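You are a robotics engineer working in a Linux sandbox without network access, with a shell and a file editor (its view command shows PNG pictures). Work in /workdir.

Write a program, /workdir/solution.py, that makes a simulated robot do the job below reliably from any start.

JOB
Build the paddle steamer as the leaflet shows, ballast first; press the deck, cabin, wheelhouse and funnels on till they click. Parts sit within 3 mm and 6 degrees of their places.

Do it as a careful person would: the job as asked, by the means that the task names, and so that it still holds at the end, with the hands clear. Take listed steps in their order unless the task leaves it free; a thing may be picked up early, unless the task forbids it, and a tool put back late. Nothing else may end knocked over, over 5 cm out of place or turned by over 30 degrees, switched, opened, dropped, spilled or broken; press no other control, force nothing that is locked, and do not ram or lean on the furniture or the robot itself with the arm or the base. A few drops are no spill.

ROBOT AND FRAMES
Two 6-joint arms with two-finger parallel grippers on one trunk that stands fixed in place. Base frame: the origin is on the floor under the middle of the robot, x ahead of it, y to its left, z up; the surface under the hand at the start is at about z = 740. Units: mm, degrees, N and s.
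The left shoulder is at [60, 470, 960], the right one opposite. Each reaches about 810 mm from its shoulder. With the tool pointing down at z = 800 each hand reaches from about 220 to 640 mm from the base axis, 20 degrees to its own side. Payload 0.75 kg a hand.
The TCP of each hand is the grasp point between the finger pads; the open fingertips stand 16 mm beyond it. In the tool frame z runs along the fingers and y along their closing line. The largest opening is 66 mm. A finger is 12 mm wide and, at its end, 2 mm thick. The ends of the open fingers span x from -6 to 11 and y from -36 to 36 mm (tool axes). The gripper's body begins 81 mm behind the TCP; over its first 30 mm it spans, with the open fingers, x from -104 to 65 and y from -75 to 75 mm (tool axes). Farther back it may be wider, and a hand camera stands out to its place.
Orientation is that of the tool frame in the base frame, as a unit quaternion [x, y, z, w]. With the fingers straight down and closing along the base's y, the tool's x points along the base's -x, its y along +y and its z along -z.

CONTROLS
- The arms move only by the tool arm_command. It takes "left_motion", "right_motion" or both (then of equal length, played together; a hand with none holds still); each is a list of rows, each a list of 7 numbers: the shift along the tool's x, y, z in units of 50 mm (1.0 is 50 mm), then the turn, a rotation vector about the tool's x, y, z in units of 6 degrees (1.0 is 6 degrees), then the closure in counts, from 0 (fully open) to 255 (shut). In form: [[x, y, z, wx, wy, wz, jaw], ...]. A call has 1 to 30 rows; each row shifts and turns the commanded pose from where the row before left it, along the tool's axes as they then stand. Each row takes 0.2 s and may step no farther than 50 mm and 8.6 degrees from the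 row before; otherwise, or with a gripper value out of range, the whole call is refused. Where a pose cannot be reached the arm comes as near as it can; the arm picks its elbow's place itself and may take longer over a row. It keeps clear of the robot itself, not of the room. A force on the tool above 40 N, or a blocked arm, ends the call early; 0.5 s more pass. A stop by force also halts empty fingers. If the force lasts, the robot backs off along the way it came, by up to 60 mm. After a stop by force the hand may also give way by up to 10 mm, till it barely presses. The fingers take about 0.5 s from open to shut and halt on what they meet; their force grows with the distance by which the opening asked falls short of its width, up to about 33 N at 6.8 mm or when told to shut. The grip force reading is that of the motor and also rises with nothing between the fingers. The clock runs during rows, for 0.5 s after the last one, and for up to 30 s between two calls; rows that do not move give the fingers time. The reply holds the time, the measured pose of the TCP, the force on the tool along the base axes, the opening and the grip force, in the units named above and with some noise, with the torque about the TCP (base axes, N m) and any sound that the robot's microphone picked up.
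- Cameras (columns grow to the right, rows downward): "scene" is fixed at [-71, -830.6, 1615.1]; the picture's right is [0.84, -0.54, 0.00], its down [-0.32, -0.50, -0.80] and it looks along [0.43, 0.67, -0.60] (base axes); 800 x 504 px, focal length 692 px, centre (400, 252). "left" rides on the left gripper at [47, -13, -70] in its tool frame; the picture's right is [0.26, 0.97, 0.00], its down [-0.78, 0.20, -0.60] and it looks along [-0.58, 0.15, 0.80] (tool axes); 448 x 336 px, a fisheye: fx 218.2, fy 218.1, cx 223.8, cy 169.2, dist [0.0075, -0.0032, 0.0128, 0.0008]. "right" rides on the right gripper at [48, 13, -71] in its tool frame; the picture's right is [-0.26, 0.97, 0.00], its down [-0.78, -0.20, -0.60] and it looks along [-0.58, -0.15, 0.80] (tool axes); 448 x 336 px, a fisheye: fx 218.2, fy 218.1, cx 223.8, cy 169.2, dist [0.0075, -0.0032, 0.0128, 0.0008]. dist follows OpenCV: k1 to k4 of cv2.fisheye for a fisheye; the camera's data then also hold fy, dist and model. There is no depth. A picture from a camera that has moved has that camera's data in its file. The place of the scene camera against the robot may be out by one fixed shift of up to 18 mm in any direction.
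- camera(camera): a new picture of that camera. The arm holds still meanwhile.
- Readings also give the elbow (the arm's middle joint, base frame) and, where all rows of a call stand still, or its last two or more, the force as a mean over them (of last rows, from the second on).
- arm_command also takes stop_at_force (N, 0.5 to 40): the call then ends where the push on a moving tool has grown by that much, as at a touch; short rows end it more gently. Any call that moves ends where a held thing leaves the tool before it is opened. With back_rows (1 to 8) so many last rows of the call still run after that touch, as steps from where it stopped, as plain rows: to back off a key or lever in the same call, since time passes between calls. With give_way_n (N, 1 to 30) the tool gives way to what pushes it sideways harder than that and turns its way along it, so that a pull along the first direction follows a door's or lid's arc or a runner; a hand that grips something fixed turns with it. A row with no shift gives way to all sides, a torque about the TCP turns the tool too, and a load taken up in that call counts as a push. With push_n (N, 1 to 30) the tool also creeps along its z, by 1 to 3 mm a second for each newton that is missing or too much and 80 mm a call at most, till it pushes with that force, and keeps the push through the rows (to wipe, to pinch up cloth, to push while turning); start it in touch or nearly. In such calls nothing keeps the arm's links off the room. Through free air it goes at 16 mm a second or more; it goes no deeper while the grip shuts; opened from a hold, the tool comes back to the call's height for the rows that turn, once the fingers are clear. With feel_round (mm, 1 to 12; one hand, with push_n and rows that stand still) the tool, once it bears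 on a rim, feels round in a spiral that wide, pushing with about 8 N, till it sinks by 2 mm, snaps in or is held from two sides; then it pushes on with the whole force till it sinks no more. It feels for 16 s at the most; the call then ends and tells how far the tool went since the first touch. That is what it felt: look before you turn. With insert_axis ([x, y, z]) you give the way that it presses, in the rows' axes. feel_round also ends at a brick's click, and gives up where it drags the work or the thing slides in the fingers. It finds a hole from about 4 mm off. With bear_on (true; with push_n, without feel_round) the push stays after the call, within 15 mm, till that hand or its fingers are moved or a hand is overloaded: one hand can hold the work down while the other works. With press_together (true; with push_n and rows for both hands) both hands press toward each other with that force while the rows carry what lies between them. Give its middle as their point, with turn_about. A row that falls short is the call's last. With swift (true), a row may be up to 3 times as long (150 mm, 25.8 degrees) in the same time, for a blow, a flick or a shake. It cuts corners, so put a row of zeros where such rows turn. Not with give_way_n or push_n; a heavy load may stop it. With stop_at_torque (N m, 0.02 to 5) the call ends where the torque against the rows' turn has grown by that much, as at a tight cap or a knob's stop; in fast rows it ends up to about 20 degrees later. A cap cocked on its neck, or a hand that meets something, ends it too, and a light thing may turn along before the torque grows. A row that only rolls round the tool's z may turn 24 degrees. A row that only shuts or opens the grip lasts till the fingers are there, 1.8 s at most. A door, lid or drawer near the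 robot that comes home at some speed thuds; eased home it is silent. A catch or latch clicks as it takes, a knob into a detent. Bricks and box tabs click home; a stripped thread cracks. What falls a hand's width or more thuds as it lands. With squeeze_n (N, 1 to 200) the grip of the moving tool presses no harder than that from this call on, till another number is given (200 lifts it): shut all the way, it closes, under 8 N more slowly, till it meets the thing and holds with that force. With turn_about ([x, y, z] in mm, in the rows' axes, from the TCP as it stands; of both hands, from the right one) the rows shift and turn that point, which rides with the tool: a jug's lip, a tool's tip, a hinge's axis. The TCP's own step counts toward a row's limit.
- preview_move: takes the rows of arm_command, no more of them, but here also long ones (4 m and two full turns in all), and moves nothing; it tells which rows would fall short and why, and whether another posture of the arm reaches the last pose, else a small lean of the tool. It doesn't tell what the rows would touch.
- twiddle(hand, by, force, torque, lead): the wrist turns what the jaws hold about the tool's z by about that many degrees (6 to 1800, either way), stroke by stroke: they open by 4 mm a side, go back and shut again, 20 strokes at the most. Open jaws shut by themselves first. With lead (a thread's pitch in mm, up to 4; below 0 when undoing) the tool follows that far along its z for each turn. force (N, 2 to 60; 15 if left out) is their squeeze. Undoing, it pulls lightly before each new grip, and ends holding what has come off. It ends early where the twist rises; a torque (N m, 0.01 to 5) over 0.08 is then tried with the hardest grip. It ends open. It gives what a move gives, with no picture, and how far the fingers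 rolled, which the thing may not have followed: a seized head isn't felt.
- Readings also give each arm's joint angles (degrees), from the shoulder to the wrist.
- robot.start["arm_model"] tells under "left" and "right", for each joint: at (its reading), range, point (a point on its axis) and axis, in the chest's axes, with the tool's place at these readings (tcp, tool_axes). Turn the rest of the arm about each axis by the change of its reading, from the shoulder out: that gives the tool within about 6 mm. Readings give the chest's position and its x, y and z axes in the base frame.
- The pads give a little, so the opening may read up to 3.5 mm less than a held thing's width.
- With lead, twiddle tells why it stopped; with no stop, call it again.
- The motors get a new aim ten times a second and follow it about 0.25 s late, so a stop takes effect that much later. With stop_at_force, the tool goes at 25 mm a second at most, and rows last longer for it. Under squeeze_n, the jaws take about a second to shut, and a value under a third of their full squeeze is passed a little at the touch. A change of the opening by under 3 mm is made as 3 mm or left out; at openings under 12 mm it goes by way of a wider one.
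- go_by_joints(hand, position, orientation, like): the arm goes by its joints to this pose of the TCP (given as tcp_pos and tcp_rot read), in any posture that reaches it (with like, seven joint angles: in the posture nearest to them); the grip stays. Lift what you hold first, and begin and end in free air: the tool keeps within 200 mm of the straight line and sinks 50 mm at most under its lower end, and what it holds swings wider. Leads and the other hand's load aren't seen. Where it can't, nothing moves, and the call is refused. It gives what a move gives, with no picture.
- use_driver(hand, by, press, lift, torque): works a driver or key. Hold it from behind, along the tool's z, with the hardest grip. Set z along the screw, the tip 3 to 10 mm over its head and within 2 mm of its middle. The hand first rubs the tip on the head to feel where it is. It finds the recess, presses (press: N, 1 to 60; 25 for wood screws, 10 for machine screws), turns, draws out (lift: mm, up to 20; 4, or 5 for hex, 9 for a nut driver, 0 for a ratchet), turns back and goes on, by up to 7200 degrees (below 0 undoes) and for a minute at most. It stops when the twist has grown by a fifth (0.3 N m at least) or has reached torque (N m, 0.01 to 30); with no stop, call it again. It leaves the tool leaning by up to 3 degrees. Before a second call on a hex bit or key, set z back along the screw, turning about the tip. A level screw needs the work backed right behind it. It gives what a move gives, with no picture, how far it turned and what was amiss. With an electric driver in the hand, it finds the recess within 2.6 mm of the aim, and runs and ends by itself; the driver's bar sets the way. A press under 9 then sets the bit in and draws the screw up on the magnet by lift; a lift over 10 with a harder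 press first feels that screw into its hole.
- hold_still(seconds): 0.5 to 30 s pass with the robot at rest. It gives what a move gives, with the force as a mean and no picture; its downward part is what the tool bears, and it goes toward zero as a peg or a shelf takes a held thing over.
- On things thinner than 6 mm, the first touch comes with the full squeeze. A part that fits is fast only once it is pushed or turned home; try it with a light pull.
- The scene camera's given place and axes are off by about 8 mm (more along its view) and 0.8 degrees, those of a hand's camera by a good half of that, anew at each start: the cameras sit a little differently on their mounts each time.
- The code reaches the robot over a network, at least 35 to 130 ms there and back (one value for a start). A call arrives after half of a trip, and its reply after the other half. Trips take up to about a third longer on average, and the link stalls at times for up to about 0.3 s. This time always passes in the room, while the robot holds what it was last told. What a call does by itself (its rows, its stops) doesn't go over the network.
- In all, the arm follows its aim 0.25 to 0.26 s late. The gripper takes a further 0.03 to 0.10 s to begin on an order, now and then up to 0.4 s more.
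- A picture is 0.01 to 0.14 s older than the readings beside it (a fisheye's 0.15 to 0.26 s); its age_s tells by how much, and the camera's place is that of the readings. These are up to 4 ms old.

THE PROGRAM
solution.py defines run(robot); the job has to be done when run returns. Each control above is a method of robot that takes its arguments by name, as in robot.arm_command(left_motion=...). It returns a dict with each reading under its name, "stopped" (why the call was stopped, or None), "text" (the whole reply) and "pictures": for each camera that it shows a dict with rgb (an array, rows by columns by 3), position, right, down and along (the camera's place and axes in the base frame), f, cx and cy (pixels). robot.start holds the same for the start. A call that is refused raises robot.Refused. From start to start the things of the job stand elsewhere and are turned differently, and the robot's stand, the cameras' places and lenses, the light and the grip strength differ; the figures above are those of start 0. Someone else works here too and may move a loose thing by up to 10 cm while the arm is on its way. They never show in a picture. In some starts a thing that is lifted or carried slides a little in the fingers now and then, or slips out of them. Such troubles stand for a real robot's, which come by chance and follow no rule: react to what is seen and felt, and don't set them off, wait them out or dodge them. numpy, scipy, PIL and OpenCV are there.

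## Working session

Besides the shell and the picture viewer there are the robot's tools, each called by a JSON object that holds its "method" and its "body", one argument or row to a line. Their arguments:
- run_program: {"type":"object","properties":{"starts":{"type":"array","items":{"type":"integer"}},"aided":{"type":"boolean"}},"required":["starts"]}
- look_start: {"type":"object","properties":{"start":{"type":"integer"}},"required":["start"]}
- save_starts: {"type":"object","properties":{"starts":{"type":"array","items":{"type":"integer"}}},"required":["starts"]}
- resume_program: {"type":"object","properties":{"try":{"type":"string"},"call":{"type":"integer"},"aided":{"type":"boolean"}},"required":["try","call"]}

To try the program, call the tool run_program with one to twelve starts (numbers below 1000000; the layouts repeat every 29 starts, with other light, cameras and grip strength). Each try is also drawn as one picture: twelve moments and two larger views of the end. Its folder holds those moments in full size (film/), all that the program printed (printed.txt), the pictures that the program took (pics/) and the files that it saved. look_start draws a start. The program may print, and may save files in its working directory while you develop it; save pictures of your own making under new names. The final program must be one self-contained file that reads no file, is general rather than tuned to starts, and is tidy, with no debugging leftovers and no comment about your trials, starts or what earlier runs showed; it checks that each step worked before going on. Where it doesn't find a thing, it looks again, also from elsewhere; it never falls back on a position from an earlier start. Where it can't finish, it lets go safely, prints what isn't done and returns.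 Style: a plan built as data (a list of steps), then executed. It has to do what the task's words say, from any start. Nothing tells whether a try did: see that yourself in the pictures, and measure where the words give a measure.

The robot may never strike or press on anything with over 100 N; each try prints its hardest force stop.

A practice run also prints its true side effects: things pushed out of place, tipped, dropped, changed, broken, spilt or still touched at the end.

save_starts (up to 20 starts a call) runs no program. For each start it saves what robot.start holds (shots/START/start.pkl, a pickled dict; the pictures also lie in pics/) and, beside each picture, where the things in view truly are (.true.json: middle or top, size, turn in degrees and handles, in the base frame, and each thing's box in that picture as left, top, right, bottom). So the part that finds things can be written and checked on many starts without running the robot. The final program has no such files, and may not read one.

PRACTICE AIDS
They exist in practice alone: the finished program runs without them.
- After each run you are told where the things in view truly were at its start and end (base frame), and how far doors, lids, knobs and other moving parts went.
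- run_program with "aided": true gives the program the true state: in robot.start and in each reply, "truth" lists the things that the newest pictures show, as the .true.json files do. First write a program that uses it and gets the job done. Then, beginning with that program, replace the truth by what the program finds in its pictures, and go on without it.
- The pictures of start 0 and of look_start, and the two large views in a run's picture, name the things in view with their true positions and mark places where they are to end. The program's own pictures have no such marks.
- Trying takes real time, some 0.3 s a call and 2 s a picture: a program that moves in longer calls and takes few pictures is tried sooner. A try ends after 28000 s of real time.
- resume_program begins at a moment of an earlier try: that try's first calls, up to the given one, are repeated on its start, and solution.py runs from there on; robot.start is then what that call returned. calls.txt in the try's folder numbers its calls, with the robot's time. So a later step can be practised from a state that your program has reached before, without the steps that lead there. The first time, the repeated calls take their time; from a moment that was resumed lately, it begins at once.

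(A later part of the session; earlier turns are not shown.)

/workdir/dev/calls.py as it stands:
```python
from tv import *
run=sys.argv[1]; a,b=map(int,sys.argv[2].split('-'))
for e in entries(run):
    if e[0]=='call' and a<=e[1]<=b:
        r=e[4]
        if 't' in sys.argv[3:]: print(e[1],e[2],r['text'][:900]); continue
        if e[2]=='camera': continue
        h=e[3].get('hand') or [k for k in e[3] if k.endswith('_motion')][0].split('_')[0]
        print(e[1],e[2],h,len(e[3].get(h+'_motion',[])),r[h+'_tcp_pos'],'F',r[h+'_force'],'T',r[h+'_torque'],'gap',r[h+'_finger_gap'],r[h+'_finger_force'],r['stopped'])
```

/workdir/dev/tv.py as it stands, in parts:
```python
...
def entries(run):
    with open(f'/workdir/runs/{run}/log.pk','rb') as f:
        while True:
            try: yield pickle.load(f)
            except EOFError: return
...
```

```bash
cd /workdir; grep -n -A400 "== cabin" runs/017_start10/trace.txt | cut -c1-200 | head -150
```

```text
169:406 796s == cabin cpu[73.75]
170-414 815s find cabin score[1.61]
171-417 824s last cabin score[1.63] moved[0.7 0.3 0.1 -0.0 -0.3 -0.1] cost[0.67] tilt[10.57]
172-420 828s grip cabin gap[44.90] width[45.50] miss[-0.3 -0.3 0.3 -0.0 0.2 0.0] shut[0.0 -0.0 -0.1 0.1 0.0 0.1]
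173-424 838s held cabin best[0] q[1.7 1.6 1.6 1.6 1.4 1.4] change[-0.2 0.0 -0.3 -0.1 -0.2 -0.0] grip[] plumb[-0.0 0.2 1.0]
174-424 838s boat  q[0.53] length[350.20] moved[3.1 -0.5 -1.1 0.7 0.3 0.2] z[0.14]
175-424 838s aim cabin off[-5.9 2.2 39.4 -0.2 -0.3 -0.4]
176-430 845s held cabin best[0] q[1.7 1.6 1.6 1.6 1.4 1.4] change[-0.2 0.0 -0.3 -0.0 -0.2 -0.1] grip[] plumb[-0.0 0.2 1.0]
177-430 845s boat  q[0.47] length[515.90] moved[0.2 0.1 -0.5 -0.2 -0.2 0.0] z[-0.40]
178-430 845s aim cabin off[-0.2 -0.4 21.6 0.3 -0.1 -0.0]
179-430 845s over  off[-0.2 -0.4 21.6]
180-431 848s in  off[-0.8 -0.1 11.8] want[11]
181-432 850s seat  off[-0.2 -0.7 2.4]
182-433 851s press  push[10] F[-0.1 -1.2 9.5] went[0.0 0.2 -0.1 0.0 0.0 0.0]
183-434 852s press  push[15] F[0.6 -0.8 13.6] went[0.1 0.2 -0.4 -0.1 -0.0 0.0]
184-435 853s press  push[20] F[0.3 0.2 19.4] went[-0.0 0.4 -0.5 0.0 -0.0 0.0]
185-436 854s   !  ['heard: snap'] 
186-436 854s press  push[25] F[0.6 -0.9 26.0] went[0.2 0.6 -1.5 -0.0 0.1 0.2]
187-440 858s boat  q[0.64] length[1206.64] moved[-0.7 -0.2 0.8 0.0 -0.1 -0.1] z[0.39]
188-440 858s == aft funnel cpu[79.21]
189-448 879s find funnel score[1.52 1.27]
190-452 890s last funnel score[1.45] moved[1.5 3.1 1.3 -0.3 0.1 0.5] cost[11.88] tilt[33.28]
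191-455 895s grip funnel gap[29.90] width[20] miss[-3.7 3.6 -3.0 -0.3 0.1 0.5] shut[-0.0 0.0 0.0 -0.0 0.0 0.0]
192-457 898s MISHAP the fingers missed the funnel 
193-457 898s == aft funnel cpu[81.34]
194-462 908s find funnel score[1.10 1.06]
195-466 922s last funnel score[1.26] moved[-2.2 0.7 0.2 -0.1 -0.1 0.3] cost[3.74] tilt[29.90]
196-470 928s grip funnel gap[18.70] width[20] miss[0.4 0.2 -1.1 -0.2 0.1 0.0] shut[-0.3 0.2 -0.1 -0.1 -0.1 -0.1]
197-473 935s held funnel best[0] q[1.5 1.4 1.4 1.4 1.2 1.2] change[0.0 -0.2 -0.4 -0.0 0.9 0.0] grip[] plumb[-0.5 -0.0 0.9]
198-473 935s put funnel tilt[29.08] at[500.0 -460.0 740.0]
199-475 938s   ! stopped in row 6 (right hand): the force on the tool passed its limit at 42 N (the readings are from after the stop); the commanded pose is now the measured one [] 
200-475 938s MISHAP the right arm fell short: stopped in row 6 (right hand): the force on the tool passed its limit at 42 N (the readings are from after the stop); the commanded pose is now the measur
201-475 938s == aft funnel cpu[84.74]
202-478 944s held funnel best[0] q[1.5 1.4 1.4 1.4 1.2 1.2] change[-0.1 -0.2 -0.4 -0.0 0.9 0.0] grip[] plumb[-0.5 -0.0 0.9]
203-478 944s put funnel tilt[29.05] at[420.0 -460.0 740.0]
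204-481 949s down  miss[4.1 -1.8 7.8 0.3 -1.2 -0.4]
205-483 952s == aft funnel cpu[86.43]
206-488 961s find funnel score[1.13 1.09]
207-491 971s last funnel score[1.16] moved[-0.9 1.5 -0.3 -0.0 0.1 0.1] cost[0.31] tilt[0.73]
208-495 976s grip funnel gap[18.70] width[20] miss[0.3 0.7 -0.1 -0.2 -0.0 -0.1] shut[-0.5 -0.9 -0.0 0.3 -0.1 0.1]
209-498 984s held funnel best[0] q[1.0 0.9 0.9 0.8 0.7 0.5] change[-0.3 -0.2 -0.2 0.0 -0.5 -0.0] grip[] plumb[-0.0 -0.0 1.0]
210-498 984s boat  q[0.45] length[632.34] moved[-2.4 3.3 0.6 0.1 -0.3 -0.3] z[0.94]
211-498 984s aim aft funnel off[-0.1 -2.0 36.6 0.3 0.2 1.0]
212-504 991s held funnel best[0] q[1.0 0.9 0.9 0.8 0.7 0.6] change[-0.2 -0.3 -0.3 0.1 -0.2 -0.0] grip[] plumb[-0.0 -0.0 1.0]
213-504 991s boat  q[0.44] length[699.91] moved[-0.2 0.0 0.0 0.1 0.0 -0.0] z[0.95]
214-504 991s aim aft funnel off[-1.5 -1.5 20.3 -0.7 0.7 -0.0]
215-507 996s over  off[-0.1 -1.3 20.8]
216-508 998s in  off[0.6 -0.2 8.8] want[9.80]
217-509 1000s   !  ['heard: snap'] 
218-509 1000s seat  off[0.2 0.2 0.4]
219-513 1004s boat  q[0.46] length[839.11] moved[0.4 0.3 0.2 -0.1 0.0 0.0] z[1.16]
220-513 1004s == fore funnel cpu[90.89]
221-518 1017s find funnel score[1.52]
222-521 1024s last funnel score[1.45] moved[0.1 0.6 0.8 -0.0 0.1 -0.2] cost[7.64] tilt[0.05]
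223-525 1030s grip funnel gap[18.70] width[20] miss[-0.4 -0.4 -0.6 -0.0 -0.2 0.1] shut[0.9 -0.1 0.1 0.1 0.3 -0.1]
224-528 1036s held funnel best[0] q[1.5 1.4 1.4 1.4 1.1 1.1] change[0.9 -0.1 0.2 -0.0 0.2 -0.1] grip[] plumb[-0.0 0.0 1.0]
225-528 1036s put funnel tilt[0.17] at[400.1 -448.5 750.0]
226-530 1038s   ! stopped in row 5 (right hand): the force on the tool passed its limit at 45 N (the readings are from after the stop); the commanded pose is now the measured one [] 
227-530 1038s MISHAP the right arm fell short: stopped in row 5 (right hand): the force on the tool passed its limit at 45 N (the readings are from after the stop); the commanded pose is now the measu
228-530 1038s == fore funnel cpu[94.11]
229-533 1046s held funnel best[0] q[1.5 1.4 1.4 1.4 1.1 1.1] change[0.7 -0.0 0.3 0.0 0.5 0.2] grip[] plumb[-0.0 0.0 1.0]
230-533 1046s put funnel tilt[0.42] at[431.5 -440.1 750.0]
231-536 1051s down  miss[4.4 1.6 12.0 0.2 -1.3 -0.1]
232-538 1054s == fore funnel cpu[95.73]
233-543 1062s find funnel score[1.22]
234-546 1072s last funnel score[1.14] moved[2.3 3.1 1.5 0.2 -0.2 0.7] cost[5.11] tilt[37.41]
235-549 1076s grip funnel gap[41.50] width[20] miss[3.5 4.6 -4.8 -0.9 1.0 0.1] shut[-0.0 0.0 0.0 0.0 0.0 -0.0]
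236-551 1079s MISHAP the fingers missed the funnel 
237-551 1079s == fore funnel cpu[98.62]
238-556 1092s find funnel score[1.10]
239-559 1102s last funnel score[0.35] moved[2.0 -1.8 -4.8 -5.0 2.3 -1.8] cost[5.90] tilt[49.63]
240-559 1102s MISHAP the funnel is not where it was 
241-559 1102s == fore funnel cpu[102.19]
242-565 1115s find funnel score[1.37]
243-569 1126s last funnel score[1.51] moved[-0.7 -0.0 1.7 0.6 0.6 0.3] cost[8.99] tilt[21.71]
244-572 1131s grip funnel gap[18.70] width[20] miss[-0.0 0.0 -1.2 0.2 0.1 -0.4] shut[-0.1 0.4 -0.0 -0.1 -0.1 0.1]
245-575 1136s held funnel best[0] q[1.3 1.3 1.3 1.3 1.1 1.1] change[0.3 -0.1 1.0 -0.2 0.4 0.3] grip[] plumb[-0.3 0.1 0.9]
246-575 1136s put funnel tilt[22.07] at[320.0 -437.0 750.0]
247-578 1141s down  miss[0.1 -0.1 0.2 -0.1 -0.1 -0.1]
248-580 1144s == fore funnel cpu[105.45]
249-585 1153s find funnel score[1.31]
250-588 1161s last funnel score[1.13] moved[-0.4 -1.5 -0.3 -0.1 -0.0 0.1] cost[5.16] tilt[37.50]
251-592 1167s grip funnel gap[18.40] width[20] miss[0.9 -0.3 -1.7 0.1 0.1 -0.2] shut[0.1 0.2 -0.0 -0.1 0.0 0.3]
252-596 1177s held funnel best[0] q[1.3 1.3 1.3 1.3 1.1 1.1] change[-0.1 -0.0 0.8 -0.0 -0.7 -0.0] grip[] plumb[-0.6 -0.0 0.8]
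253-596 1177s put funnel tilt[51.66] at[320.0 -460.0 740.0]
254-599 1182s down  miss[1.2 -0.8 1.4 -0.2 -0.2 -0.1]
255-601 1185s == fore funnel cpu[108.29]
256-606 1196s find funnel score[1.29]
257-609 1202s last funnel score[1.29] moved[1.5 -1.1 0.1 -0.5 -0.1 2.9] cost[0.36] tilt[0.21]
258-613 1208s grip funnel gap[18.70] width[20] miss[1.1 -0.1 -0.5 -0.1 0.2 -0.1] shut[0.0 -0.1 0.0 0.0 0.0 -0.1]
259-617 1218s held funnel best[0] q[1.4 1.4 1.4 0.9 1.1 1.1] change[0.3 -0.2 0.3 -0.2 -0.6 0.0] grip[] plumb[0.0 0.0 1.0]
260-617 1218s boat  q[0.45] length[556.73] moved[-0.2 -2.3 -0.0 0.1 0.2 -0.1] z[1.14]
261-617 1218s aim fore funnel off[-1.9 3.9 38.1 -0.4 -0.3 0.0]
262-622 1224s held funnel best[0] q[1.2 1.2 1.2 0.7 0.9 0.9] change[0.3 -0.3 0.2 -0.2 -0.3 0.0] grip[] plumb[0.0 0.0 1.0]
263-622 1224s boat  q[0.46] length[591.64] moved[0.1 0.5 -0.0 -0.0 -0.0 0.0] z[1.11]
264-622 1224s aim fore funnel off[-0.4 -0.2 20.6 0.5 -0.0 0.0]
265-622 1224s over  off[-0.4 -0.2 20.6]
266-623 1226s in  off[-0.4 -0.4 11.3] want[9.80]
267-624 1228s seat  off[-0.2 0.7 1.3]
268-625 1229s   !  ['heard: snap'] 
269-625 1229s press  push[10] F[-0.2 1.1 8.3] went[0.1 -0.6 -1.0 -0.0 -0.0 -0.0]
270-629 1234s boat  q[0.49] length[678.48] moved[-0.0 0.1 -0.1 -0.1 0.1 -0.0] z[0.98]
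271-629 1234s == wheelhouse cpu[112.27]
272-637 1254s find wheelhouse score[1.36]
273-641 1264s last wheelhouse score[1.38] moved[-0.7 1.6 -0.0 0.1 -0.1 -0.0] cost[0.67] tilt[7.55]
274-645 1270s grip wheelhouse gap[35.40] width[37] miss[-0.1 -0.4 -1.5 -0.2 0.3 0.1] shut[0.8 0.9 -0.2 -0.3 0.3 -0.1]
275-648 1278s held wheelhouse best[0] q[1.5 1.4 1.4 1.4 1.2 1.2] change[0.0 0.1 -0.3 -0.0 0.7 -0.1] grip[] plumb[-0.1 0.0 1.0]
276-648 1278s boat  q[0.55] length[825.37] moved[3.6 -1.9 -1.3 0.1 0.1 0.3] z[-0.27]
277-648 1278s aim wheelhouse off[-5.7 0.4 33.6 -0.9 -0.1 -0.4]
278-654 1285s held wheelhouse best[0] q[1.4 1.3 1.3 1.3 1.1 1.1] change[0.0 0.0 -0.3 0.0 0.6 -0.1] grip[] plumb[-0.1 0.0 1.0]
279-654 1285s boat  q[0.53] length[943.38] moved[-0.3 0.8 -0.1 0.1 0.0 -0.0] z[-0.33]
280-654 1285s aim wheelhouse off[-0.2 0.2 15.0 0.0 -0.3 -0.1]
281-654 1285s over  off[-0.2 0.2 15.0]
282-655 1288s in  off[-0.8 1.2 2.7] want[4.30]
283-656 1289s seat  off[-0.2 -1.3 1.8]
284-657 1290s press  push[10] F[0.5 1.0 8.4] went[0.1 0.1 -0.1 -0.0 -0.1 -0.0]
285-658 1291s press  push[15] F[1.1 -0.5 14.2] went[0.2 0.1 -0.2 -0.0 -0.1 -0.0]
286-659 1292s press  push[20] F[1.4 -1.2 20.3] went[0.2 0.1 -0.3 -0.2 -0.1 0.1]
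287-660 1293s press  push[25] F[0.2 0.4 25.3] went[0.2 0.2 -0.4 -0.1 -0.0 0.1]
288-661 1294s   !  ['heard: snap'] 
289-661 1294s press  push[30] F[1.0 -1.6 29.9] went[0.3 0.7 -1.6 -0.0 -0.0 0.1]
290-665 1299s boat  q[0.56] length[1048.30] moved[-0.3 -1.4 0.3 -0.1 0.0 -0.1] z[-0.05]
291-665 1299s == mast cpu[115.37]
292-673 1318s find mast score[1.03]
293-676 1323s last mast score[1.22] moved[0.9 0.4 0.7 -1.1 -0.4 -3.4] cost[0.04] tilt[8.10]
294-680 1329s grip mast gap[10.90] width[12] miss[0.7 0.1 -1.4 -0.2 0.2 -0.1] shut[-0.1 -0.0 -0.0 0.0 -0.0 0.0]
295-683 1336s held mast best[1] q[1.1 1.3 1.1 1.0 1.1 0.8] change[1.3 -0.0 -4.0 0.6 -1.6 -0.1] grip[] plumb[-0.1 0.0 1.0]
296-683 1336s boat  q[0.23] length[469.18] moved[-2.3 4.0 1.0 0.3 -0.3 -0.1] z[0.94]
297-683 1336s aim mast off[1.4 -4.8 40.1 0.9 -0.4 0.6]
298-689 1343s held mast best[0] q[1.2 1.1 1.1 1.0 0.9 0.7] change[0.0 0.0 -0.1 -0.0 -0.1 0.0] grip[] plumb[-0.1 0.0 1.0]
299-689 1343s boat  q[0.28] length[475.53] moved[0.2 0.5 0.0 0.4 -0.1 -0.2] z[0.98]
300-689 1343s aim mast off[1.1 0.4 20.9 0.1 -0.0 0.4]
301-692 1348s over  off[-0.5 -0.2 21.1]
302-693 1350s in  off[0.9 -0.0 11.9] want[11]
303-694 1352s seat  off[0.1 -0.6 1.3]
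304-697 1355s boat  q[0.22] length[674.54] moved[-0.1 -1.6 -0.4 -0.8 0.3 0.0] z[0.54]
305-697 1355s check mast score[1.32] off[-0.6 -0.5 -0.2 -0.2 -0.2 -0.1]
306-697 1355s == aft funnel top cpu[117.88]
307-702 1367s find funnel top score[1.26 1.08]
308-706 1378s last funnel top score[0.70] moved[-2.9 2.3 0.6 0.1 0.0 -0.5] cost[6.52] tilt[52.49]
309-706 1378s MISHAP the funnel top is not where it was 
310-706 1378s == aft funnel top cpu[119.14]
311-712 1392s find funnel top score[1.08]
312-718 1402s find funnel top score[1.07 1.06]
313-721 1409s last funnel top score[0.99] moved[-1.5 0.8 -0.1 -0.1 0.0 0.8] cost[6.56] tilt[45.06]
314-725 1414s grip funnel top gap[20.40] width[22] miss[-0.2 -0.3 -1.2 0.0 -0.1 -0.3] shut[-0.1 0.5 -0.0 -0.1 -0.1 -0.0]
315-729 1426s held funnel top best[1] q[0.8 0.8 0.8 0.8 0.6 0.6] change[-0.1 0.0 2.1 -0.4 -1.4 0.3] grip[] plumb[-0.7 0.0 0.7]
316-729 1426s put funnel top tilt[43.80] at[420.0 -460.0 740.0]
317-732 1431s down  miss[0.5 -0.9 12.0 0.6 0.1 0.2]
318-734 1434s == aft funnel top cpu[121.00]
```

View /workdir/runs/017_start10/film.png

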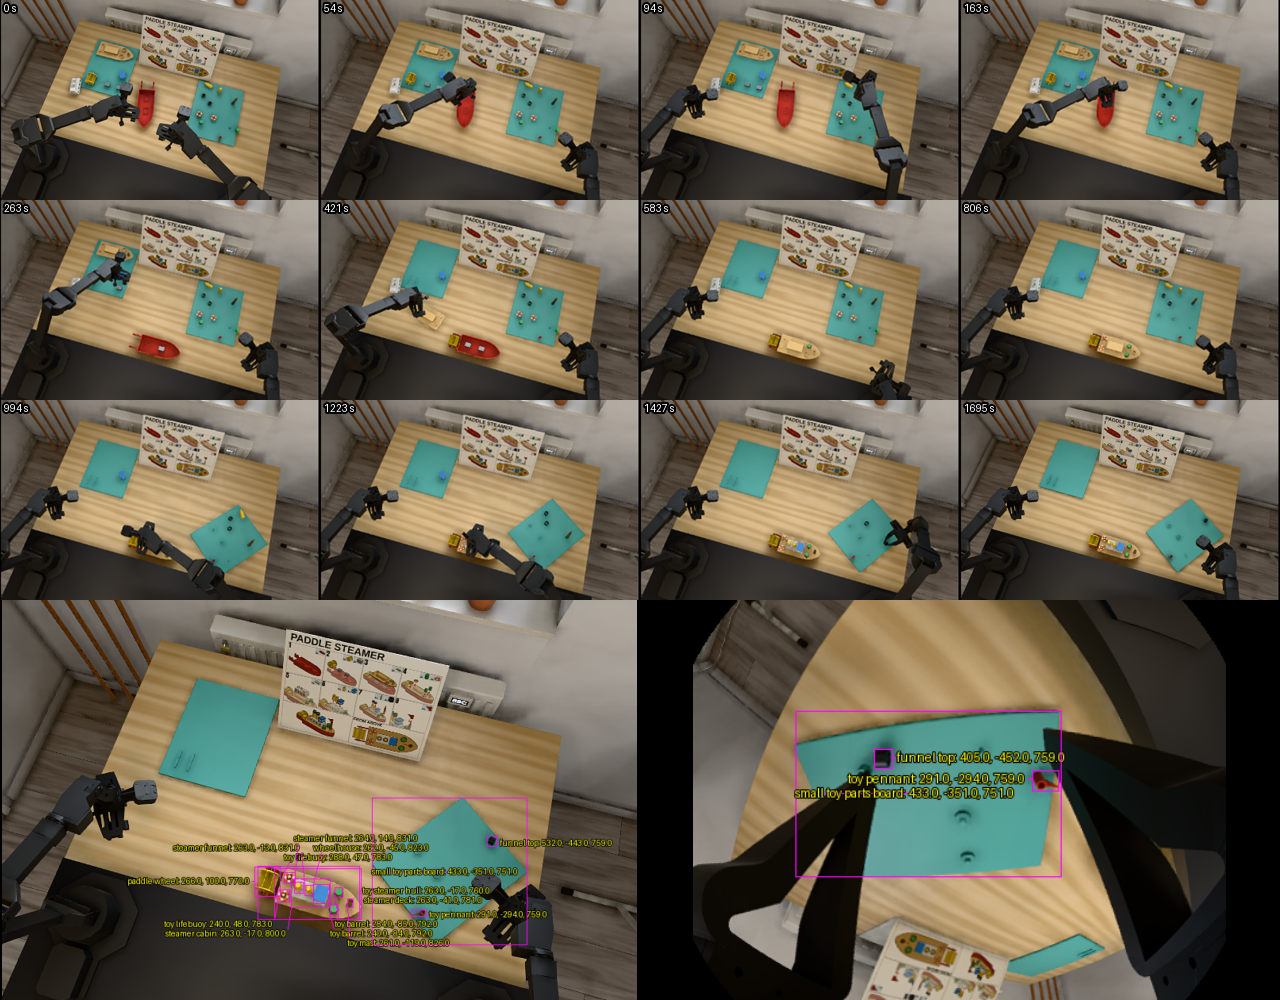

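```bash
cd /workdir/dev && cat > tr.py <<'E'
"""tr.py RUN word [a-b]: truth of things over time"""
from tv import *
run,word=sys.argv[1:3]; a,b=map(int,sys.argv[3].split('-')) if len(sys.argv)>3 else (0,9999); last=None
for e in entries(run):
    if e[0]=='call' and a<=e[1]<=b and e[4].get('truth'):
        T=[(t['name'],np.round(t.get('middle') or t.get('top')).tolist(),round(t.get('turn',t.get('turned',0)) or 0),t.get('tilt')) for t in e[4]['truth'] if word in t['name']]
        if T and T!=last: print(e[1],round(e[4]['time']),e[2],T); last=T
E
python - <<'E'
from tv import *
for e in entries('017_start10'):
    if e[0]=='call' and e[4].get('truth'): print(e[4]['truth'][:2]); break
E
python tr.py 017_start10 board 380-520; python tr.py 017_start10 "steamer funnel" 430-480;  python calls.py 017_start10 438-460
```

```text
[{'name': 'toy steamer hull', 'centre': [476.0, 96.0, 760.0], 'size': [262.0, 92.0, 41.0], 'yaw': -168.0, 'tilt': 0, 'foot_top_z': [740.0, 781.0]}, {'name': 'ballast block', 'centre': [529.0, 337.0, 758.0], 'size': [30.0, 20.0, 21.0], 'yaw': -91.0, 'tilt': 0, 'foot_top_z': [748.0, 769.0]}]
438 arm_command left 2 [268.4, -4.7, 802.3] F [0.4, -1.6, -1.2] T [0.05, 0.04, 0.0] gap 53.7 0.1 None
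439 arm_command left 7 [267.5, -3.8, 846.1] F [0.5, -0.5, -0.7] T [0.04, 0.01, 0.03] gap 53.7 0.1 None
441 arm_command left 30 [318.5, 415.6, 952.9] F [2.1, -0.7, 0.8] T [-0.04, 0.01, 0.03] gap 53.7 0.1 None
442 arm_command left 6 [290.4, 446.2, 947.7] F [0.1, -0.4, -0.7] T [-0.03, -0.02, 0.03] gap 53.7 0.0 None
443 go_by_joints right 0 [289.3, -456.6, 946.6] F [-1.3, -0.1, 0.2] T [0.02, -0.01, -0.03] gap 38.1 0.0 None
444 arm_command right 21 [628.7, -205.7, 822.1] F [-2.3, -0.1, -0.2] T [0.04, -0.03, 0.06] gap 66.0 0.0 None
446 go_by_joints right 0 [628.7, -205.9, 822.2] F [-0.5, -0.7, -0.2] T [0.02, -0.02, 0.03] gap 66.0 0.0 None
447 arm_command right 22 [646.5, -210.6, 832.1] F [-2.4, -2.2, -0.4] T [0.01, 0.01, 0.06] gap 66.0 0.1 None
449 go_by_joints right 0 [646.9, -210.3, 833.2] F [0.5, 0.1, -0.5] T [0.05, -0.06, -0.01] gap 66.0 0.1 None
450 arm_command right 30 [636.6, -247.2, 831.0] F [-4.1, -1.7, 0.4] T [-0.06, 0.0, 0.05] gap 29.9 0.0 None
451 arm_command right 6 [658.9, -227.4, 790.4] F [-0.3, 0.3, 0.0] T [-0.03, 0.04, 0.04] gap 29.9 0.1 None
453 go_by_joints right 0 [658.2, -227.4, 790.2] F [1.1, 0.9, 0.2] T [0.01, 0.06, 0.02] gap 29.9 0.1 None
454 arm_command right 7 [673.3, -214.2, 759.1] F [-1.9, -1.8, 0.7] T [0.14, -0.13, -0.08] gap 29.9 0.0 None
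455 arm_command right 4 [673.2, -213.5, 759.4] F [-1.9, -0.5, -1.4] T [0.11, -0.13, -0.18] gap 29.9 0.0 None
456 arm_command right 2 [674.0, -213.2, 759.7] F [1.6, -0.9, -0.4] T [-0.03, -0.04, -0.16] gap 29.9 0.1 None
457 arm_command right 6 [661.0, -225.0, 785.8] F [-1.5, -1.0, -1.1] T [0.01, -0.01, -0.02] gap 29.9 0.0 None
458 arm_command right 17 [649.0, -224.4, 831.5] F [-2.6, -0.8, -0.8] T [-0.01, 0.01, 0.0] gap 66.0 0.0 None
460 go_by_joints right 0 [650.2, -223.7, 832.1] F [3.8, 2.1, 0.2] T [-0.05, 0.02, 0.01] gap 66.0 0.1 NoneAttributeError: 'NoneType' object has no attribute 'rint'

The above exception was the direct cause of the following exception:

Traceback (most recent call last):
  File "/workdir/dev/tr.py", line 6, in <module>
    T=[(t['name'],np.round(t.get('middle') or t.get('top')).tolist(),round(t.get('turn',t.get('turned',0)) or 0),t.get('tilt')) for t in e[4]['truth'] if word in t['name']]
                  ~~~~~~~~^^^^^^^^^^^^^^^^^^^^^^^^^^^^^^^^^
TypeError: loop of ufunc does not support argument 0 of type NoneType which has no callable rint method
```

```bash
cd /workdir/dev && cat > tr.py <<'E'
"""tr.py RUN word [a-b]: truth of things over time"""
from tv import *
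run,word=sys.argv[1:3]; a,b=map(int,sys.argv[3].split('-')) if len(sys.argv)>3 else (0,9999); last=None
for e in entries(run):
    if e[0]=='call' and a<=e[1]<=b and e[4].get('truth'):
        T=[(t['name'][-8:],[round(x) for x in t['centre']],round(t['yaw']),t.get('tilt')) for t in e[4]['truth'] if word in t['name'] and 'centre' in t]
        if T and T!=last: print(e[1],round(e[4]['time']),e[2],*T); last=T
E
python tr.py 017_start10 board 380-520; python tr.py 017_start10 "steamer funnel" 430-480; python tr.py 017_start10 mast 430-480;  python calls.py 017_start10 460-476; python tv.py 017_start10 448,452,462,466,473
```

```text
460 go_by_joints right 0 [650.2, -223.7, 832.1] F [3.8, 2.1, 0.2] T [-0.05, 0.02, 0.01] gap 66.0 0.1 None
461 arm_command right 26 [646.4, -208.1, 833.0] F [1.3, 0.1, -0.6] T [-0.02, 0.05, 0.03] gap 66.0 0.1 None
463 go_by_joints right 0 [646.8, -207.9, 833.3] F [1.7, 1.1, 0.3] T [-0.03, 0.01, -0.01] gap 66.0 0.1 None
464 arm_command right 30 [638.7, -248.9, 833.1] F [5.8, 2.4, -0.7] T [-0.06, 0.02, 0.06] gap 42.2 0.0 None
465 arm_command right 11 [651.2, -252.5, 804.4] F [-1.1, -0.2, 0.8] T [-0.02, 0.0, 0.03] gap 42.2 0.0 None
467 go_by_joints right 0 [651.3, -252.6, 804.5] F [2.6, 1.2, -0.5] T [0.0, 0.08, -0.04] gap 42.2 0.0 None
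468 arm_command right 7 [663.5, -240.4, 772.0] F [-1.0, 0.2, -0.2] T [0.01, 0.05, 0.0] gap 42.2 0.0 None
469 arm_command right 4 [664.5, -240.4, 772.6] F [0.7, -0.2, 0.2] T [0.02, 0.01, 0.01] gap 42.2 0.1 None
470 arm_command right 2 [664.4, -240.8, 772.6] F [-0.4, -0.2, -0.9] T [0.02, -0.05, 0.04] gap 18.7 32.5 None
471 arm_command right 6 [665.4, -241.3, 803.0] F [3.3, 0.9, -0.4] T [0.04, 0.03, 0.0] gap 18.7 33.3 None
472 arm_command right 26 [496.0, -458.1, 824.3] F [-4.9, 1.7, 26.8] T [0.11, 0.01, 0.1] gap 19.0 32.9 None
474 go_by_joints right 0 [496.0, -456.4, 824.6] F [0.3, -0.7, 1.0] T [-0.04, -0.07, -0.02] gap 18.7 33.4 None
475 arm_command right 8 [500.3, -452.9, 823.6] F [-1.2, 0.5, 4.0] T [-0.04, -0.04, 0.02] gap 18.7 33.2 stopped in row 6 (right hand): the force on the tool passed its limit at 42 N (the readings are from after the stop); the commanded pose is now the measured one
476 go_by_joints right 0 [500.6, -452.9, 823.8] F [0.6, -0.4, 0.8] T [-0.04, -0.02, 0.01] gap 18.7 32.8 NoneTraceback (most recent call last):
  File "/workdir/dev/tr.py", line 7, in <module>
    if T and T!=last: print(e[1],round(e[4]['time']),e[2],*T); last=T
                                       ~~~~^^^^^^^^
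KeyError: 'time'
Traceback (most recent call last):
  File "/workdir/dev/tr.py", line 7, in <module>
    if T and T!=last: print(e[1],round(e[4]['time']),e[2],*T); last=T
                                       ~~~~^^^^^^^^
KeyError: 'time'
```

View /workdir/v/m.png

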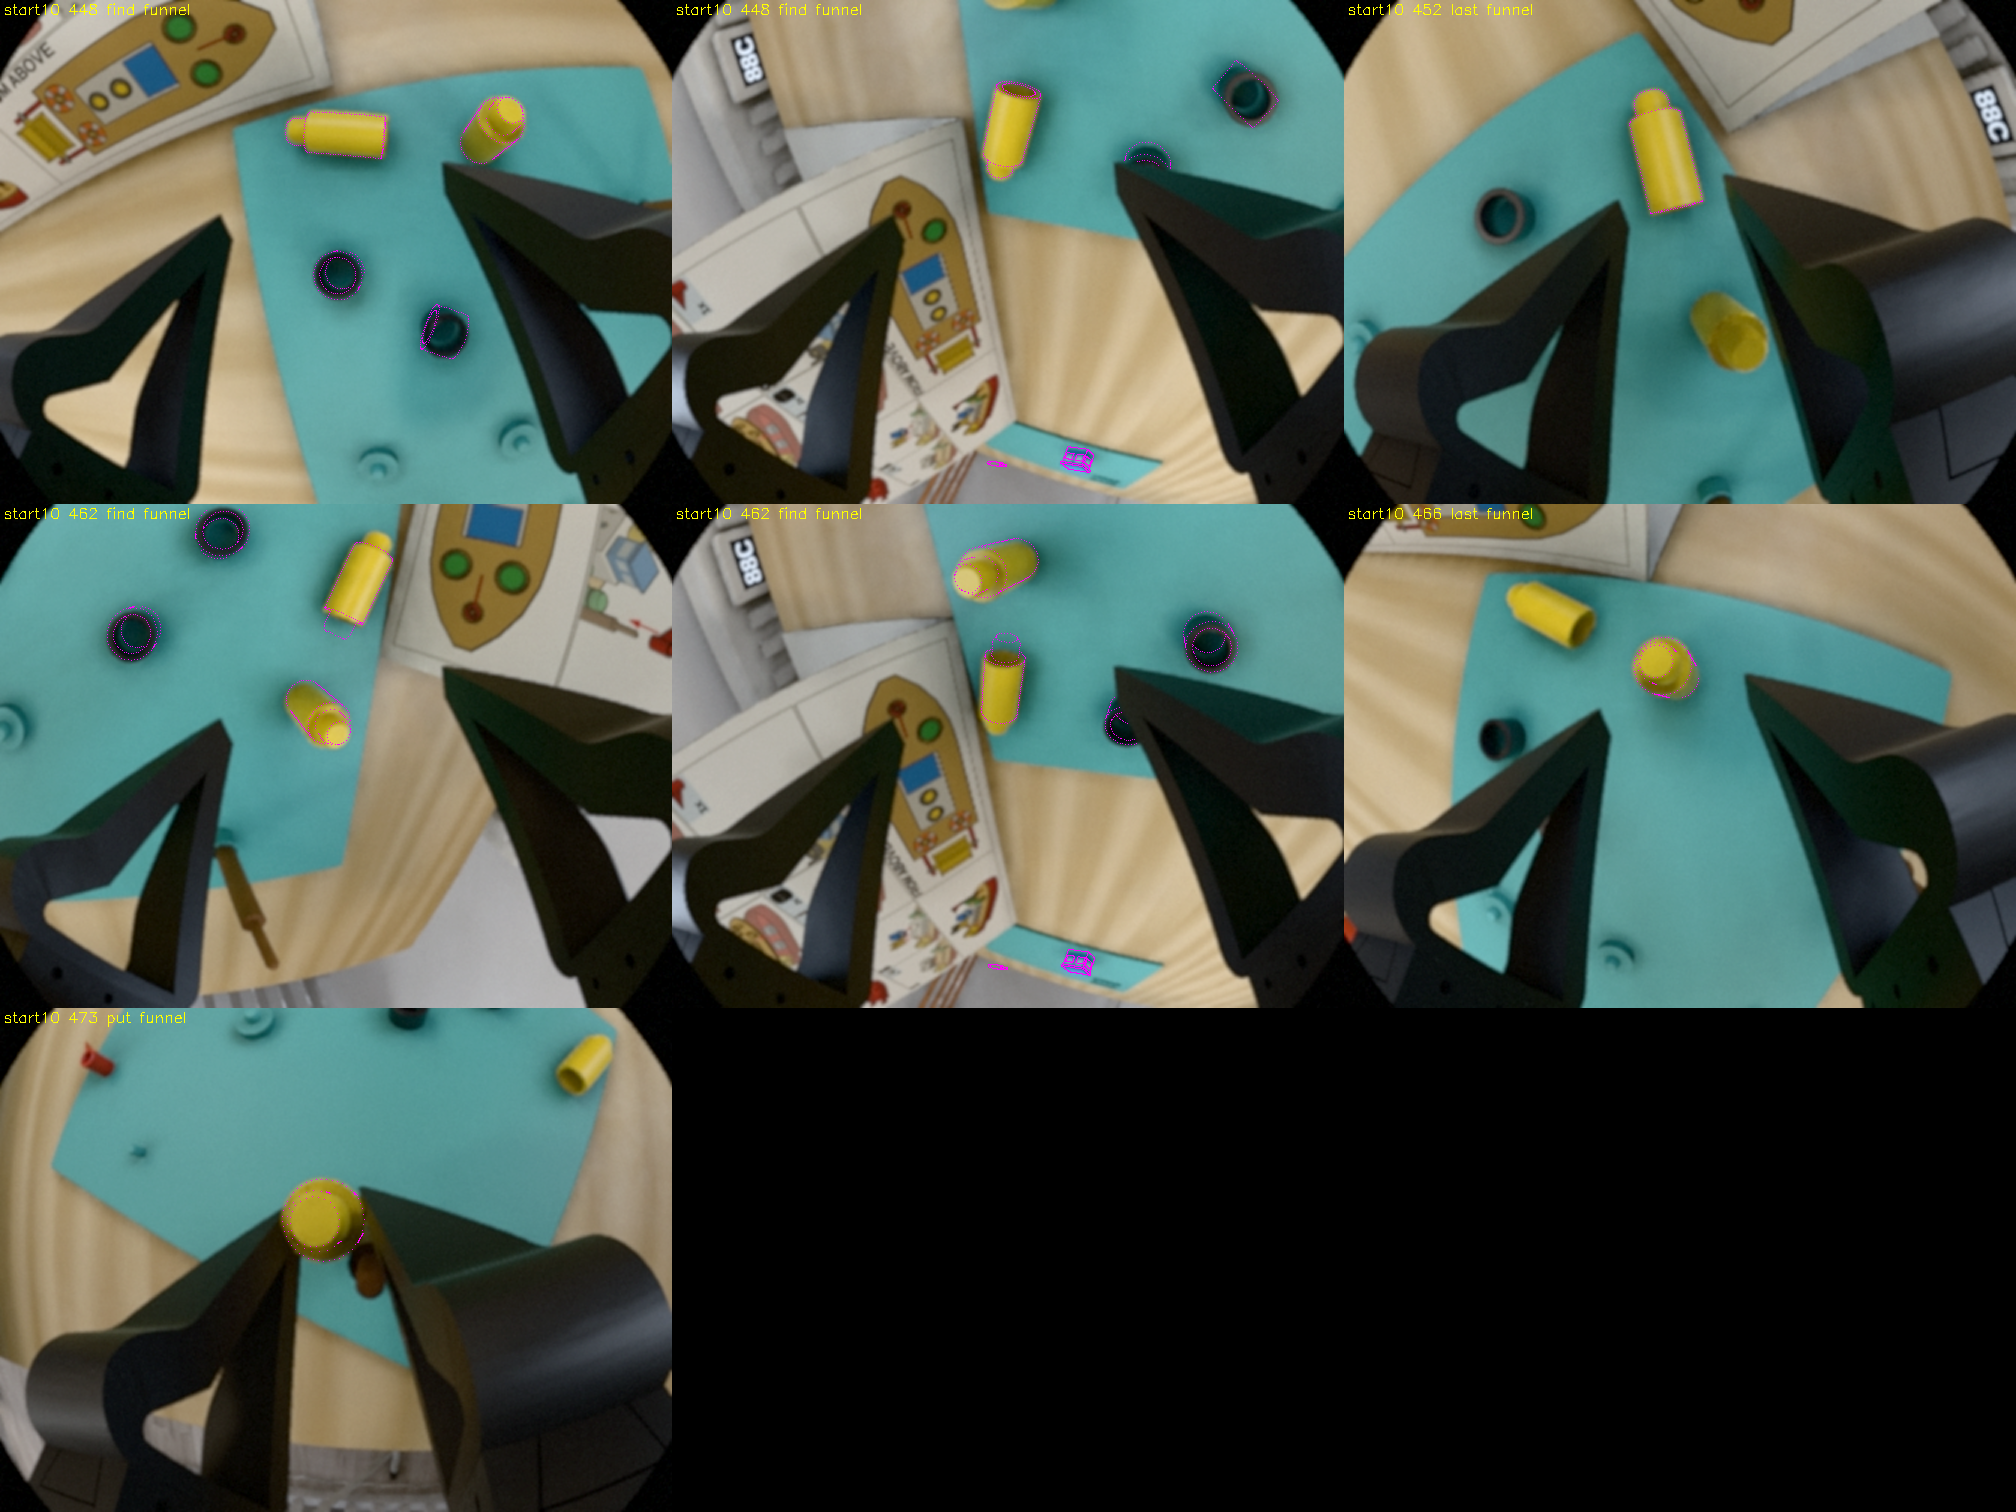

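```bash
cd /workdir/dev && sed -i "s/round(e\[4\]\['time'\])/round(e[4].get('time',0))/" tr.py && python tr.py 017_start10 board 380-520; cd ..; grep -n -A60 "== deck" runs/017_start10/trace.txt | cut -c1-170 | head -48;  tail -n +318 runs/017_start10/trace.txt | cut -c1-170 | head -50; tail -42 runs/017_start16/trace.txt | cut -c1-170
```

```text
55:176 345s == deck cpu[36.25]
56-182 360s find deck score[1.62]
57-186 377s last deck score[1.48] moved[-0.6 -0.8 0.7 -0.3 -0.1 -0.1] cost[5.93] tilt[29.98]
58-190 383s grip deck gap[8.20] width[8.60] miss[0.9 -1.0 -1.0 -0.1 0.2 -0.0] shut[0.1 0.6 0.1 -0.1 0.0 0.0]
59-194 398s held deck best[0] q[1.1 1.1 1.1 1.1 0.8 0.8] change[-0.3 0.2 -0.5 0.4 0.5 -0.0] grip[] plumb[-0.5 -0.0 0.9]
60-194 398s put deck tilt[29.72] at[380.0 300.0 750.0]
61-197 402s down  miss[0.3 0.0 0.1 -0.1 -0.1 -0.0]
62:199 405s == deck cpu[43.39]
63-204 415s find deck score[1.22]
64-208 430s last deck score[1.02] moved[0.8 -0.9 -0.2 -0.4 -0.1 -0.1] cost[0.03] tilt[0.11]
65-211 434s grip deck gap[38.10] width[38.30] miss[-0.1 -0.1 -0.4 -0.0 0.0 -0.0] shut[-0.3 0.5 -0.2 -0.1 -0.1 0.2]
66-215 446s held deck best[0] q[1.4 1.4 1.4 1.4 1.1 1.1] change[0.1 -0.1 -0.2 -0.1 0.0 -0.4] grip[] plumb[0.0 -0.0 1.0]
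67-215 446s boat  q[0.67] length[91.40] moved[0.4 -1.3 0.1 -0.3 0.0 -0.3] z[-0.42]
68-215 446s aim deck off[-1.3 1.6 29.4 0.4 0.2 0.5]
69-217 450s MISHAP the left arm fell short: out of reach 
70:217 450s == deck cpu[48.97]
71-220 457s held deck best[0] q[1.4 1.3 1.3 1.3 1.1 1.1] change[-0.1 0.1 -1.1 -2.2 -0.8 -0.0] grip[] plumb[0.0 -0.0 1.0]
72-220 457s boat  q[0.74] length[79.02] moved[-0.3 0.1 0.2 0.1 -0.1 0.2] z[-0.24]
73-220 457s aim deck off[2.2 2.4 27.5 1.2 2.5 0.0]
74-222 462s MISHAP the left arm fell short: out of reach 
75:222 462s == deck cpu[51.83]
76-225 468s held deck best[0] q[1.4 1.3 1.3 1.3 1.1 1.1] change[-0.1 0.1 -1.2 -2.3 -0.7 -0.0] grip[] plumb[0.0 -0.0 1.0]
77-225 468s boat  q[0.74] length[72.65] moved[0.2 -0.9 -0.1 -0.0 -0.0 -0.1] z[-0.34]
78-225 468s aim deck off[3.1 3.2 30.1 0.9 2.4 0.5]
79-228 474s held deck best[0] q[1.5 1.4 1.4 1.4 1.2 1.2] change[-0.1 0.1 -1.1 -2.5 -1.0 0.0] grip[] plumb[0.0 -0.0 1.0]
80-228 474s boat  q[0.79] length[151.29] moved[-0.6 0.9 0.5 0.2 0.1 0.0] z[0.12]
81-228 474s aim deck off[-63.6 2.2 61.3 0.4 2.6 -0.2]
82-236 485s held deck best[0] q[1.4 1.4 1.4 1.4 1.1 1.1] change[-0.1 0.1 -1.1 -2.3 -1.0 -0.0] grip[] plumb[0.0 -0.0 1.0]
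83-236 485s boat  q[0.64] length[230.80] moved[0.6 1.1 -0.5 -0.2 -0.1 -0.1] z[-0.37]
84-236 485s aim deck off[-0.7 -1.6 10.1 -0.2 0.2 0.2]
85-238 488s over  off[0.3 -0.4 9.9]
86-239 490s in  off[0.0 0.4 2.5] want[2]
87-240 492s seat  off[0.2 -1.0 1.6]
88-241 493s press  push[10] F[0.8 -2.2 12.2] went[0.2 0.2 -0.1 -0.2 -0.0 0.1]
89-242 494s press  push[15] F[-0.1 0.9 14.2] went[0.2 0.3 -0.1 -0.1 -0.0 0.1]
90-243 495s press  push[20] F[-0.6 1.6 19.4] went[0.2 0.4 -0.1 -0.1 -0.0 0.1]
91-244 496s press  push[25] F[-0.1 1.3 23.8] went[0.2 0.5 -0.2 -0.1 -0.0 0.1]
92-245 497s   !  ['heard: snap'] 
93-245 497s press  push[30] F[0.2 -0.5 30.5] went[0.8 1.1 -1.2 -0.0 -0.0 0.1]
94-249 501s boat  q[0.68] length[807.61] moved[-2.0 -0.4 0.2 0.2 0.2 -0.4] z[-0.17]
95-249 501s == port barrel cpu[55.41]
96-257 521s find barrel score[1.18 0.97]
97-260 527s last barrel score[1.15] moved[0.3 -0.2 0.3 -0.0 -0.1 -0.7] cost[0.36] tilt[0.04]
98-264 532s grip barrel gap[18.40] width[20.20] miss[-1.0 -0.3 -0.6 0.1 0.1 -0.1] shut[0.2 0.0 -0.1 0.0 0.1 -0.0]
99-267 540s held barrel best[0] q[1.2 1.1 1.1 0.7 0.8 0.8] change[0.2 -0.1 -0.1 -0.1 0.5 -0.0] grip[] plumb[0.0 0.0 1.0]
100-267 540s boat  q[0.41] length[1028.49] moved[-3.9 2.3 0.4 -0.2 0.1 -0.2] z[0.27]
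101-267 540s aim port barrel off[4.5 -2.2 29.2 0.0 -0.6 0.2]
102-271 544s held barrel best[0] q[1.2 1.1 1.1 0.7 0.8 0.8] change[0.2 -0.1 -0.1 -0.1 0.6 -0.0] grip[] plumb[0.0 0.0 1.0]
734 1434s == aft funnel top cpu[121.00]
739 1444s find funnel top score[1.06 0.91]
745 1457s find funnel top score[1.20 1.03]
745 1457s MISHAP the funnel top cannot be gripped where it lies 
745 1457s == aft funnel top cpu[122.51]
751 1468s find funnel top score[1.06 1.03]
751 1468s MISHAP the funnel top cannot be gripped where it lies 
751 1468s == aft funnel top cpu[123.40]
757 1477s find funnel top score[1.05 1.03]
757 1477s MISHAP the funnel top cannot be gripped where it lies 
757 1477s == aft funnel top cpu[124.21]
763 1486s find funnel top score[1.03 1.03]
763 1486s MISHAP the funnel top cannot be gripped where it lies 
763 1486s == aft funnel top cpu[125.01]
769 1496s find funnel top score[1.03 0.97]
769 1496s MISHAP the funnel top cannot be gripped where it lies 
769 1496s == aft funnel top cpu[125.77]
775 1506s find funnel top score[1.09 0.97]
775 1506s MISHAP the funnel top cannot be gripped where it lies 
775 1506s == aft funnel top cpu[126.70]
781 1515s find funnel top score[1.09 0.97]
785 1526s last funnel top score[-0.06] moved[0.3 0.6 0.2 0.0 0.0 0.0] cost[6.77] tilt[52.48]
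785 1526s MISHAP the funnel top is not where it was 
785 1526s == aft funnel top cpu[127.64]
791 1538s find funnel top score[1.11 0.97]
794 1544s last funnel top score[1.29] moved[-5.5 -0.3 0.5 -0.1 -0.1 0.3] cost[7.05] tilt[44.88]
797 1548s grip funnel top gap[44.20] width[22] miss[2.2 1.0 -18.4 -2.1 -1.1 -0.4] shut[-0.0 -0.0 -0.0 0.0 -0.0 -0.0]
799 1551s MISHAP the fingers missed the funnel top 
799 1551s == aft funnel top cpu[128.63]
804 1561s find funnel top score[0.97 0.89]
811 1576s find funnel top score[1.02 0.91]
815 1588s last funnel top score[0.66] moved[0.4 2.8 0.8 -0.0 0.0 -0.4] cost[6.41] tilt[52.55]
815 1588s MISHAP the funnel top is not where it was 
815 1588s == aft funnel top cpu[130.31]
822 1603s find funnel top score[1.00 0.97]
822 1603s MISHAP the funnel top cannot be gripped where it lies 
822 1603s == aft funnel top cpu[131.31]
828 1613s find funnel top score[0.97 0.96]
828 1613s MISHAP the funnel top cannot be gripped where it lies 
828 1613s == aft funnel top cpu[132.16]
834 1623s find funnel top score[1.16 1.01]
834 1623s MISHAP the funnel top cannot be gripped where it lies 
834 1623s == aft funnel top cpu[133.05]
840 1633s find funnel top score[1.01 0.93]
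847 1649s find funnel top score[1.08 1.02]
850 1656s last funnel top score[0.86] moved[-0.4 0.4 -0.0 -0.1 -0.0 0.2] cost[6.56] tilt[44.99]
853 1660s grip funnel top gap[20.10] width[22] miss[0.3 -0.8 -1.0 -0.1 0.0 0.0] shut[0.1 0.6 0.0 -0.1 -0.0 -0.0]
857 1670s held funnel top best[2] q[0.7 0.8 0.8 0.8 0.5 0.5] change[-0.5 0.1 2.9 0.2 -1.5 -0.0] grip[] plumb[-0.7 -0.0 0.7]
857 1670s put funnel top tilt[43.45] at[540.0 -440.0 740.0]
860 1675s down  miss[4.6 0.3 13.3 0.8 -1.2 0.1]
797 1437s check fore funnel top score[1.11] off[0.5 1.0 -0.5 0.5 0.1 0.3]
797 1437s == pennant cpu[84.27]
801 1448s MISHAP the right arm fell short: out of reach 
801 1448s == pennant cpu[84.44]
807 1458s find pennant score[1.03]
811 1467s last pennant score[1.22] moved[-0.5 -0.7 0.4 0.1 -0.2 -0.0] cost[1.07] tilt[7.50]
815 1472s grip pennant gap[11.60] width[12] miss[0.1 0.8 0.2 -0.3 -0.1 -0.2] shut[1.1 -0.8 -0.2 0.2 0.3 0.1]
818 1480s held pennant best[0] q[1.0 0.9 0.9 0.9 0.7 0.7] change[0.2 0.0 0.1 0.0 0.4 -0.0] grip[] plumb[0.1 0.0 1.0]
818 1480s boat  q[0.26] length[639.59] moved[0.2 -0.2 -0.3 0.1 -0.2 0.1] z[0.58]
818 1480s parent mast q[0.55] moved[-0.1 -0.2 -0.0 -0.4 -0.1 -0.0]
818 1480s aim pennant off[-1.4 -2.1 47.3 -0.4 0.1 0.3]
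824 1487s held pennant best[0] q[1.0 0.9 0.9 0.9 0.7 0.7] change[0.2 0.0 0.0 0.0 0.3 -0.0] grip[] plumb[0.1 0.0 1.0]
824 1487s boat  q[0.28] length[645.13] moved[0.4 0.5 0.3 0.1 0.1 -0.1] z[0.86]
824 1487s parent mast q[0.66] moved[-0.1 -0.2 0.0 -0.3 -0.2 0.0]
824 1487s aim pennant off[-0.5 -0.8 29.7 -0.3 0.1 0.0]
827 1491s over  off[-0.2 -0.5 30.0]
828 1493s in  off[0.2 0.6 19.9] want[20.70]
829 1495s seat  off[0.0 0.3 1.3]
832 1498s boat  q[0.31] length[655.63] moved[-0.1 -0.8 -0.1 -0.3 -0.1 0.0] z[0.77]
832 1498s parent mast q[0.43] moved[-0.1 -0.3 -0.0 -0.5 0.1 -0.0]
832 1498s check pennant score[1.00] off[-0.2 -0.7 0.7 -1.2 -0.0 -0.9]
840 1512s boat  q[0.38] length[2264.69] moved[0.0 0.6 -0.2 0.3 0.2 -0.0] z[0.54]
840 1512s check paddle wheel score[1.37] off[0.9 0.3 0.1 -0.1 -0.2 -0.2]
840 1512s boat  q[0.37] length[2983.15] moved[-0.5 -0.8 0.0 -0.1 0.1 0.0] z[0.58]
840 1512s check port barrel score[1.25] off[-0.2 0.7 0.7 0.9 -0.1 0.1]
840 1512s boat  q[0.37] length[2966.91] moved[-0.0 -0.0 -0.0 0.0 0.0 0.0] z[0.57]
840 1512s check starboard barrel score[1.26] off[0.0 0.4 0.9 0.5 -0.3 -0.0]
840 1512s boat  q[0.37] length[2960.64] moved[0.0 -0.0 0.0 -0.0 0.0 0.0] z[0.58]
840 1512s check port lifebuoy score[0.89] off[0.4 1.2 1.2 0.8 0.5 0.1]
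840 1512s boat  q[0.37] length[2964.45] moved[-0.0 0.0 -0.0 -0.0 0.0 -0.0] z[0.57]
840 1512s check starboard lifebuoy score[0.92] off[0.4 0.3 0.7 0.4 -0.6 -0.0]
840 1512s boat  q[0.37] length[2099.17] moved[0.3 -0.4 0.0 0.1 0.1 0.0] z[0.58]
840 1512s check mast score[1.30] off[0.2 0.6 0.6 -0.2 -0.6 -0.1]
840 1512s boat  q[0.38] length[3061.31] moved[-0.3 0.3 0.1 -0.1 -0.1 -0.0] z[0.63]
840 1512s parent funnel q[0.40] moved[-0.3 0.3 0.0 -1.3 -1.4 0.0]
840 1512s check aft funnel top score[0.82] off[0.0 -1.6 0.1 0.5 1.5 0.1]
840 1512s boat  q[0.37] length[2962.58] moved[-0.0 0.0 -0.1 0.0 -0.1 -0.0] z[0.57]
840 1512s parent funnel q[0.36] moved[-0.3 0.3 0.0 -1.2 -1.4 -0.0]
840 1512s check fore funnel top score[0.87] off[0.2 -0.5 0.2 1.4 1.1 -0.0]
840 1512s boat  q[0.37] length[2098.78] moved[0.3 -0.4 0.0 0.1 0.1 0.0] z[0.58]
840 1512s parent mast q[0.50] moved[-0.4 -0.1 0.0 0.3 -1.2 -0.0]
840 1512s check pennant score[1.38] off[1.1 1.5 0.6 -1.7 0.8 -0.7]
```

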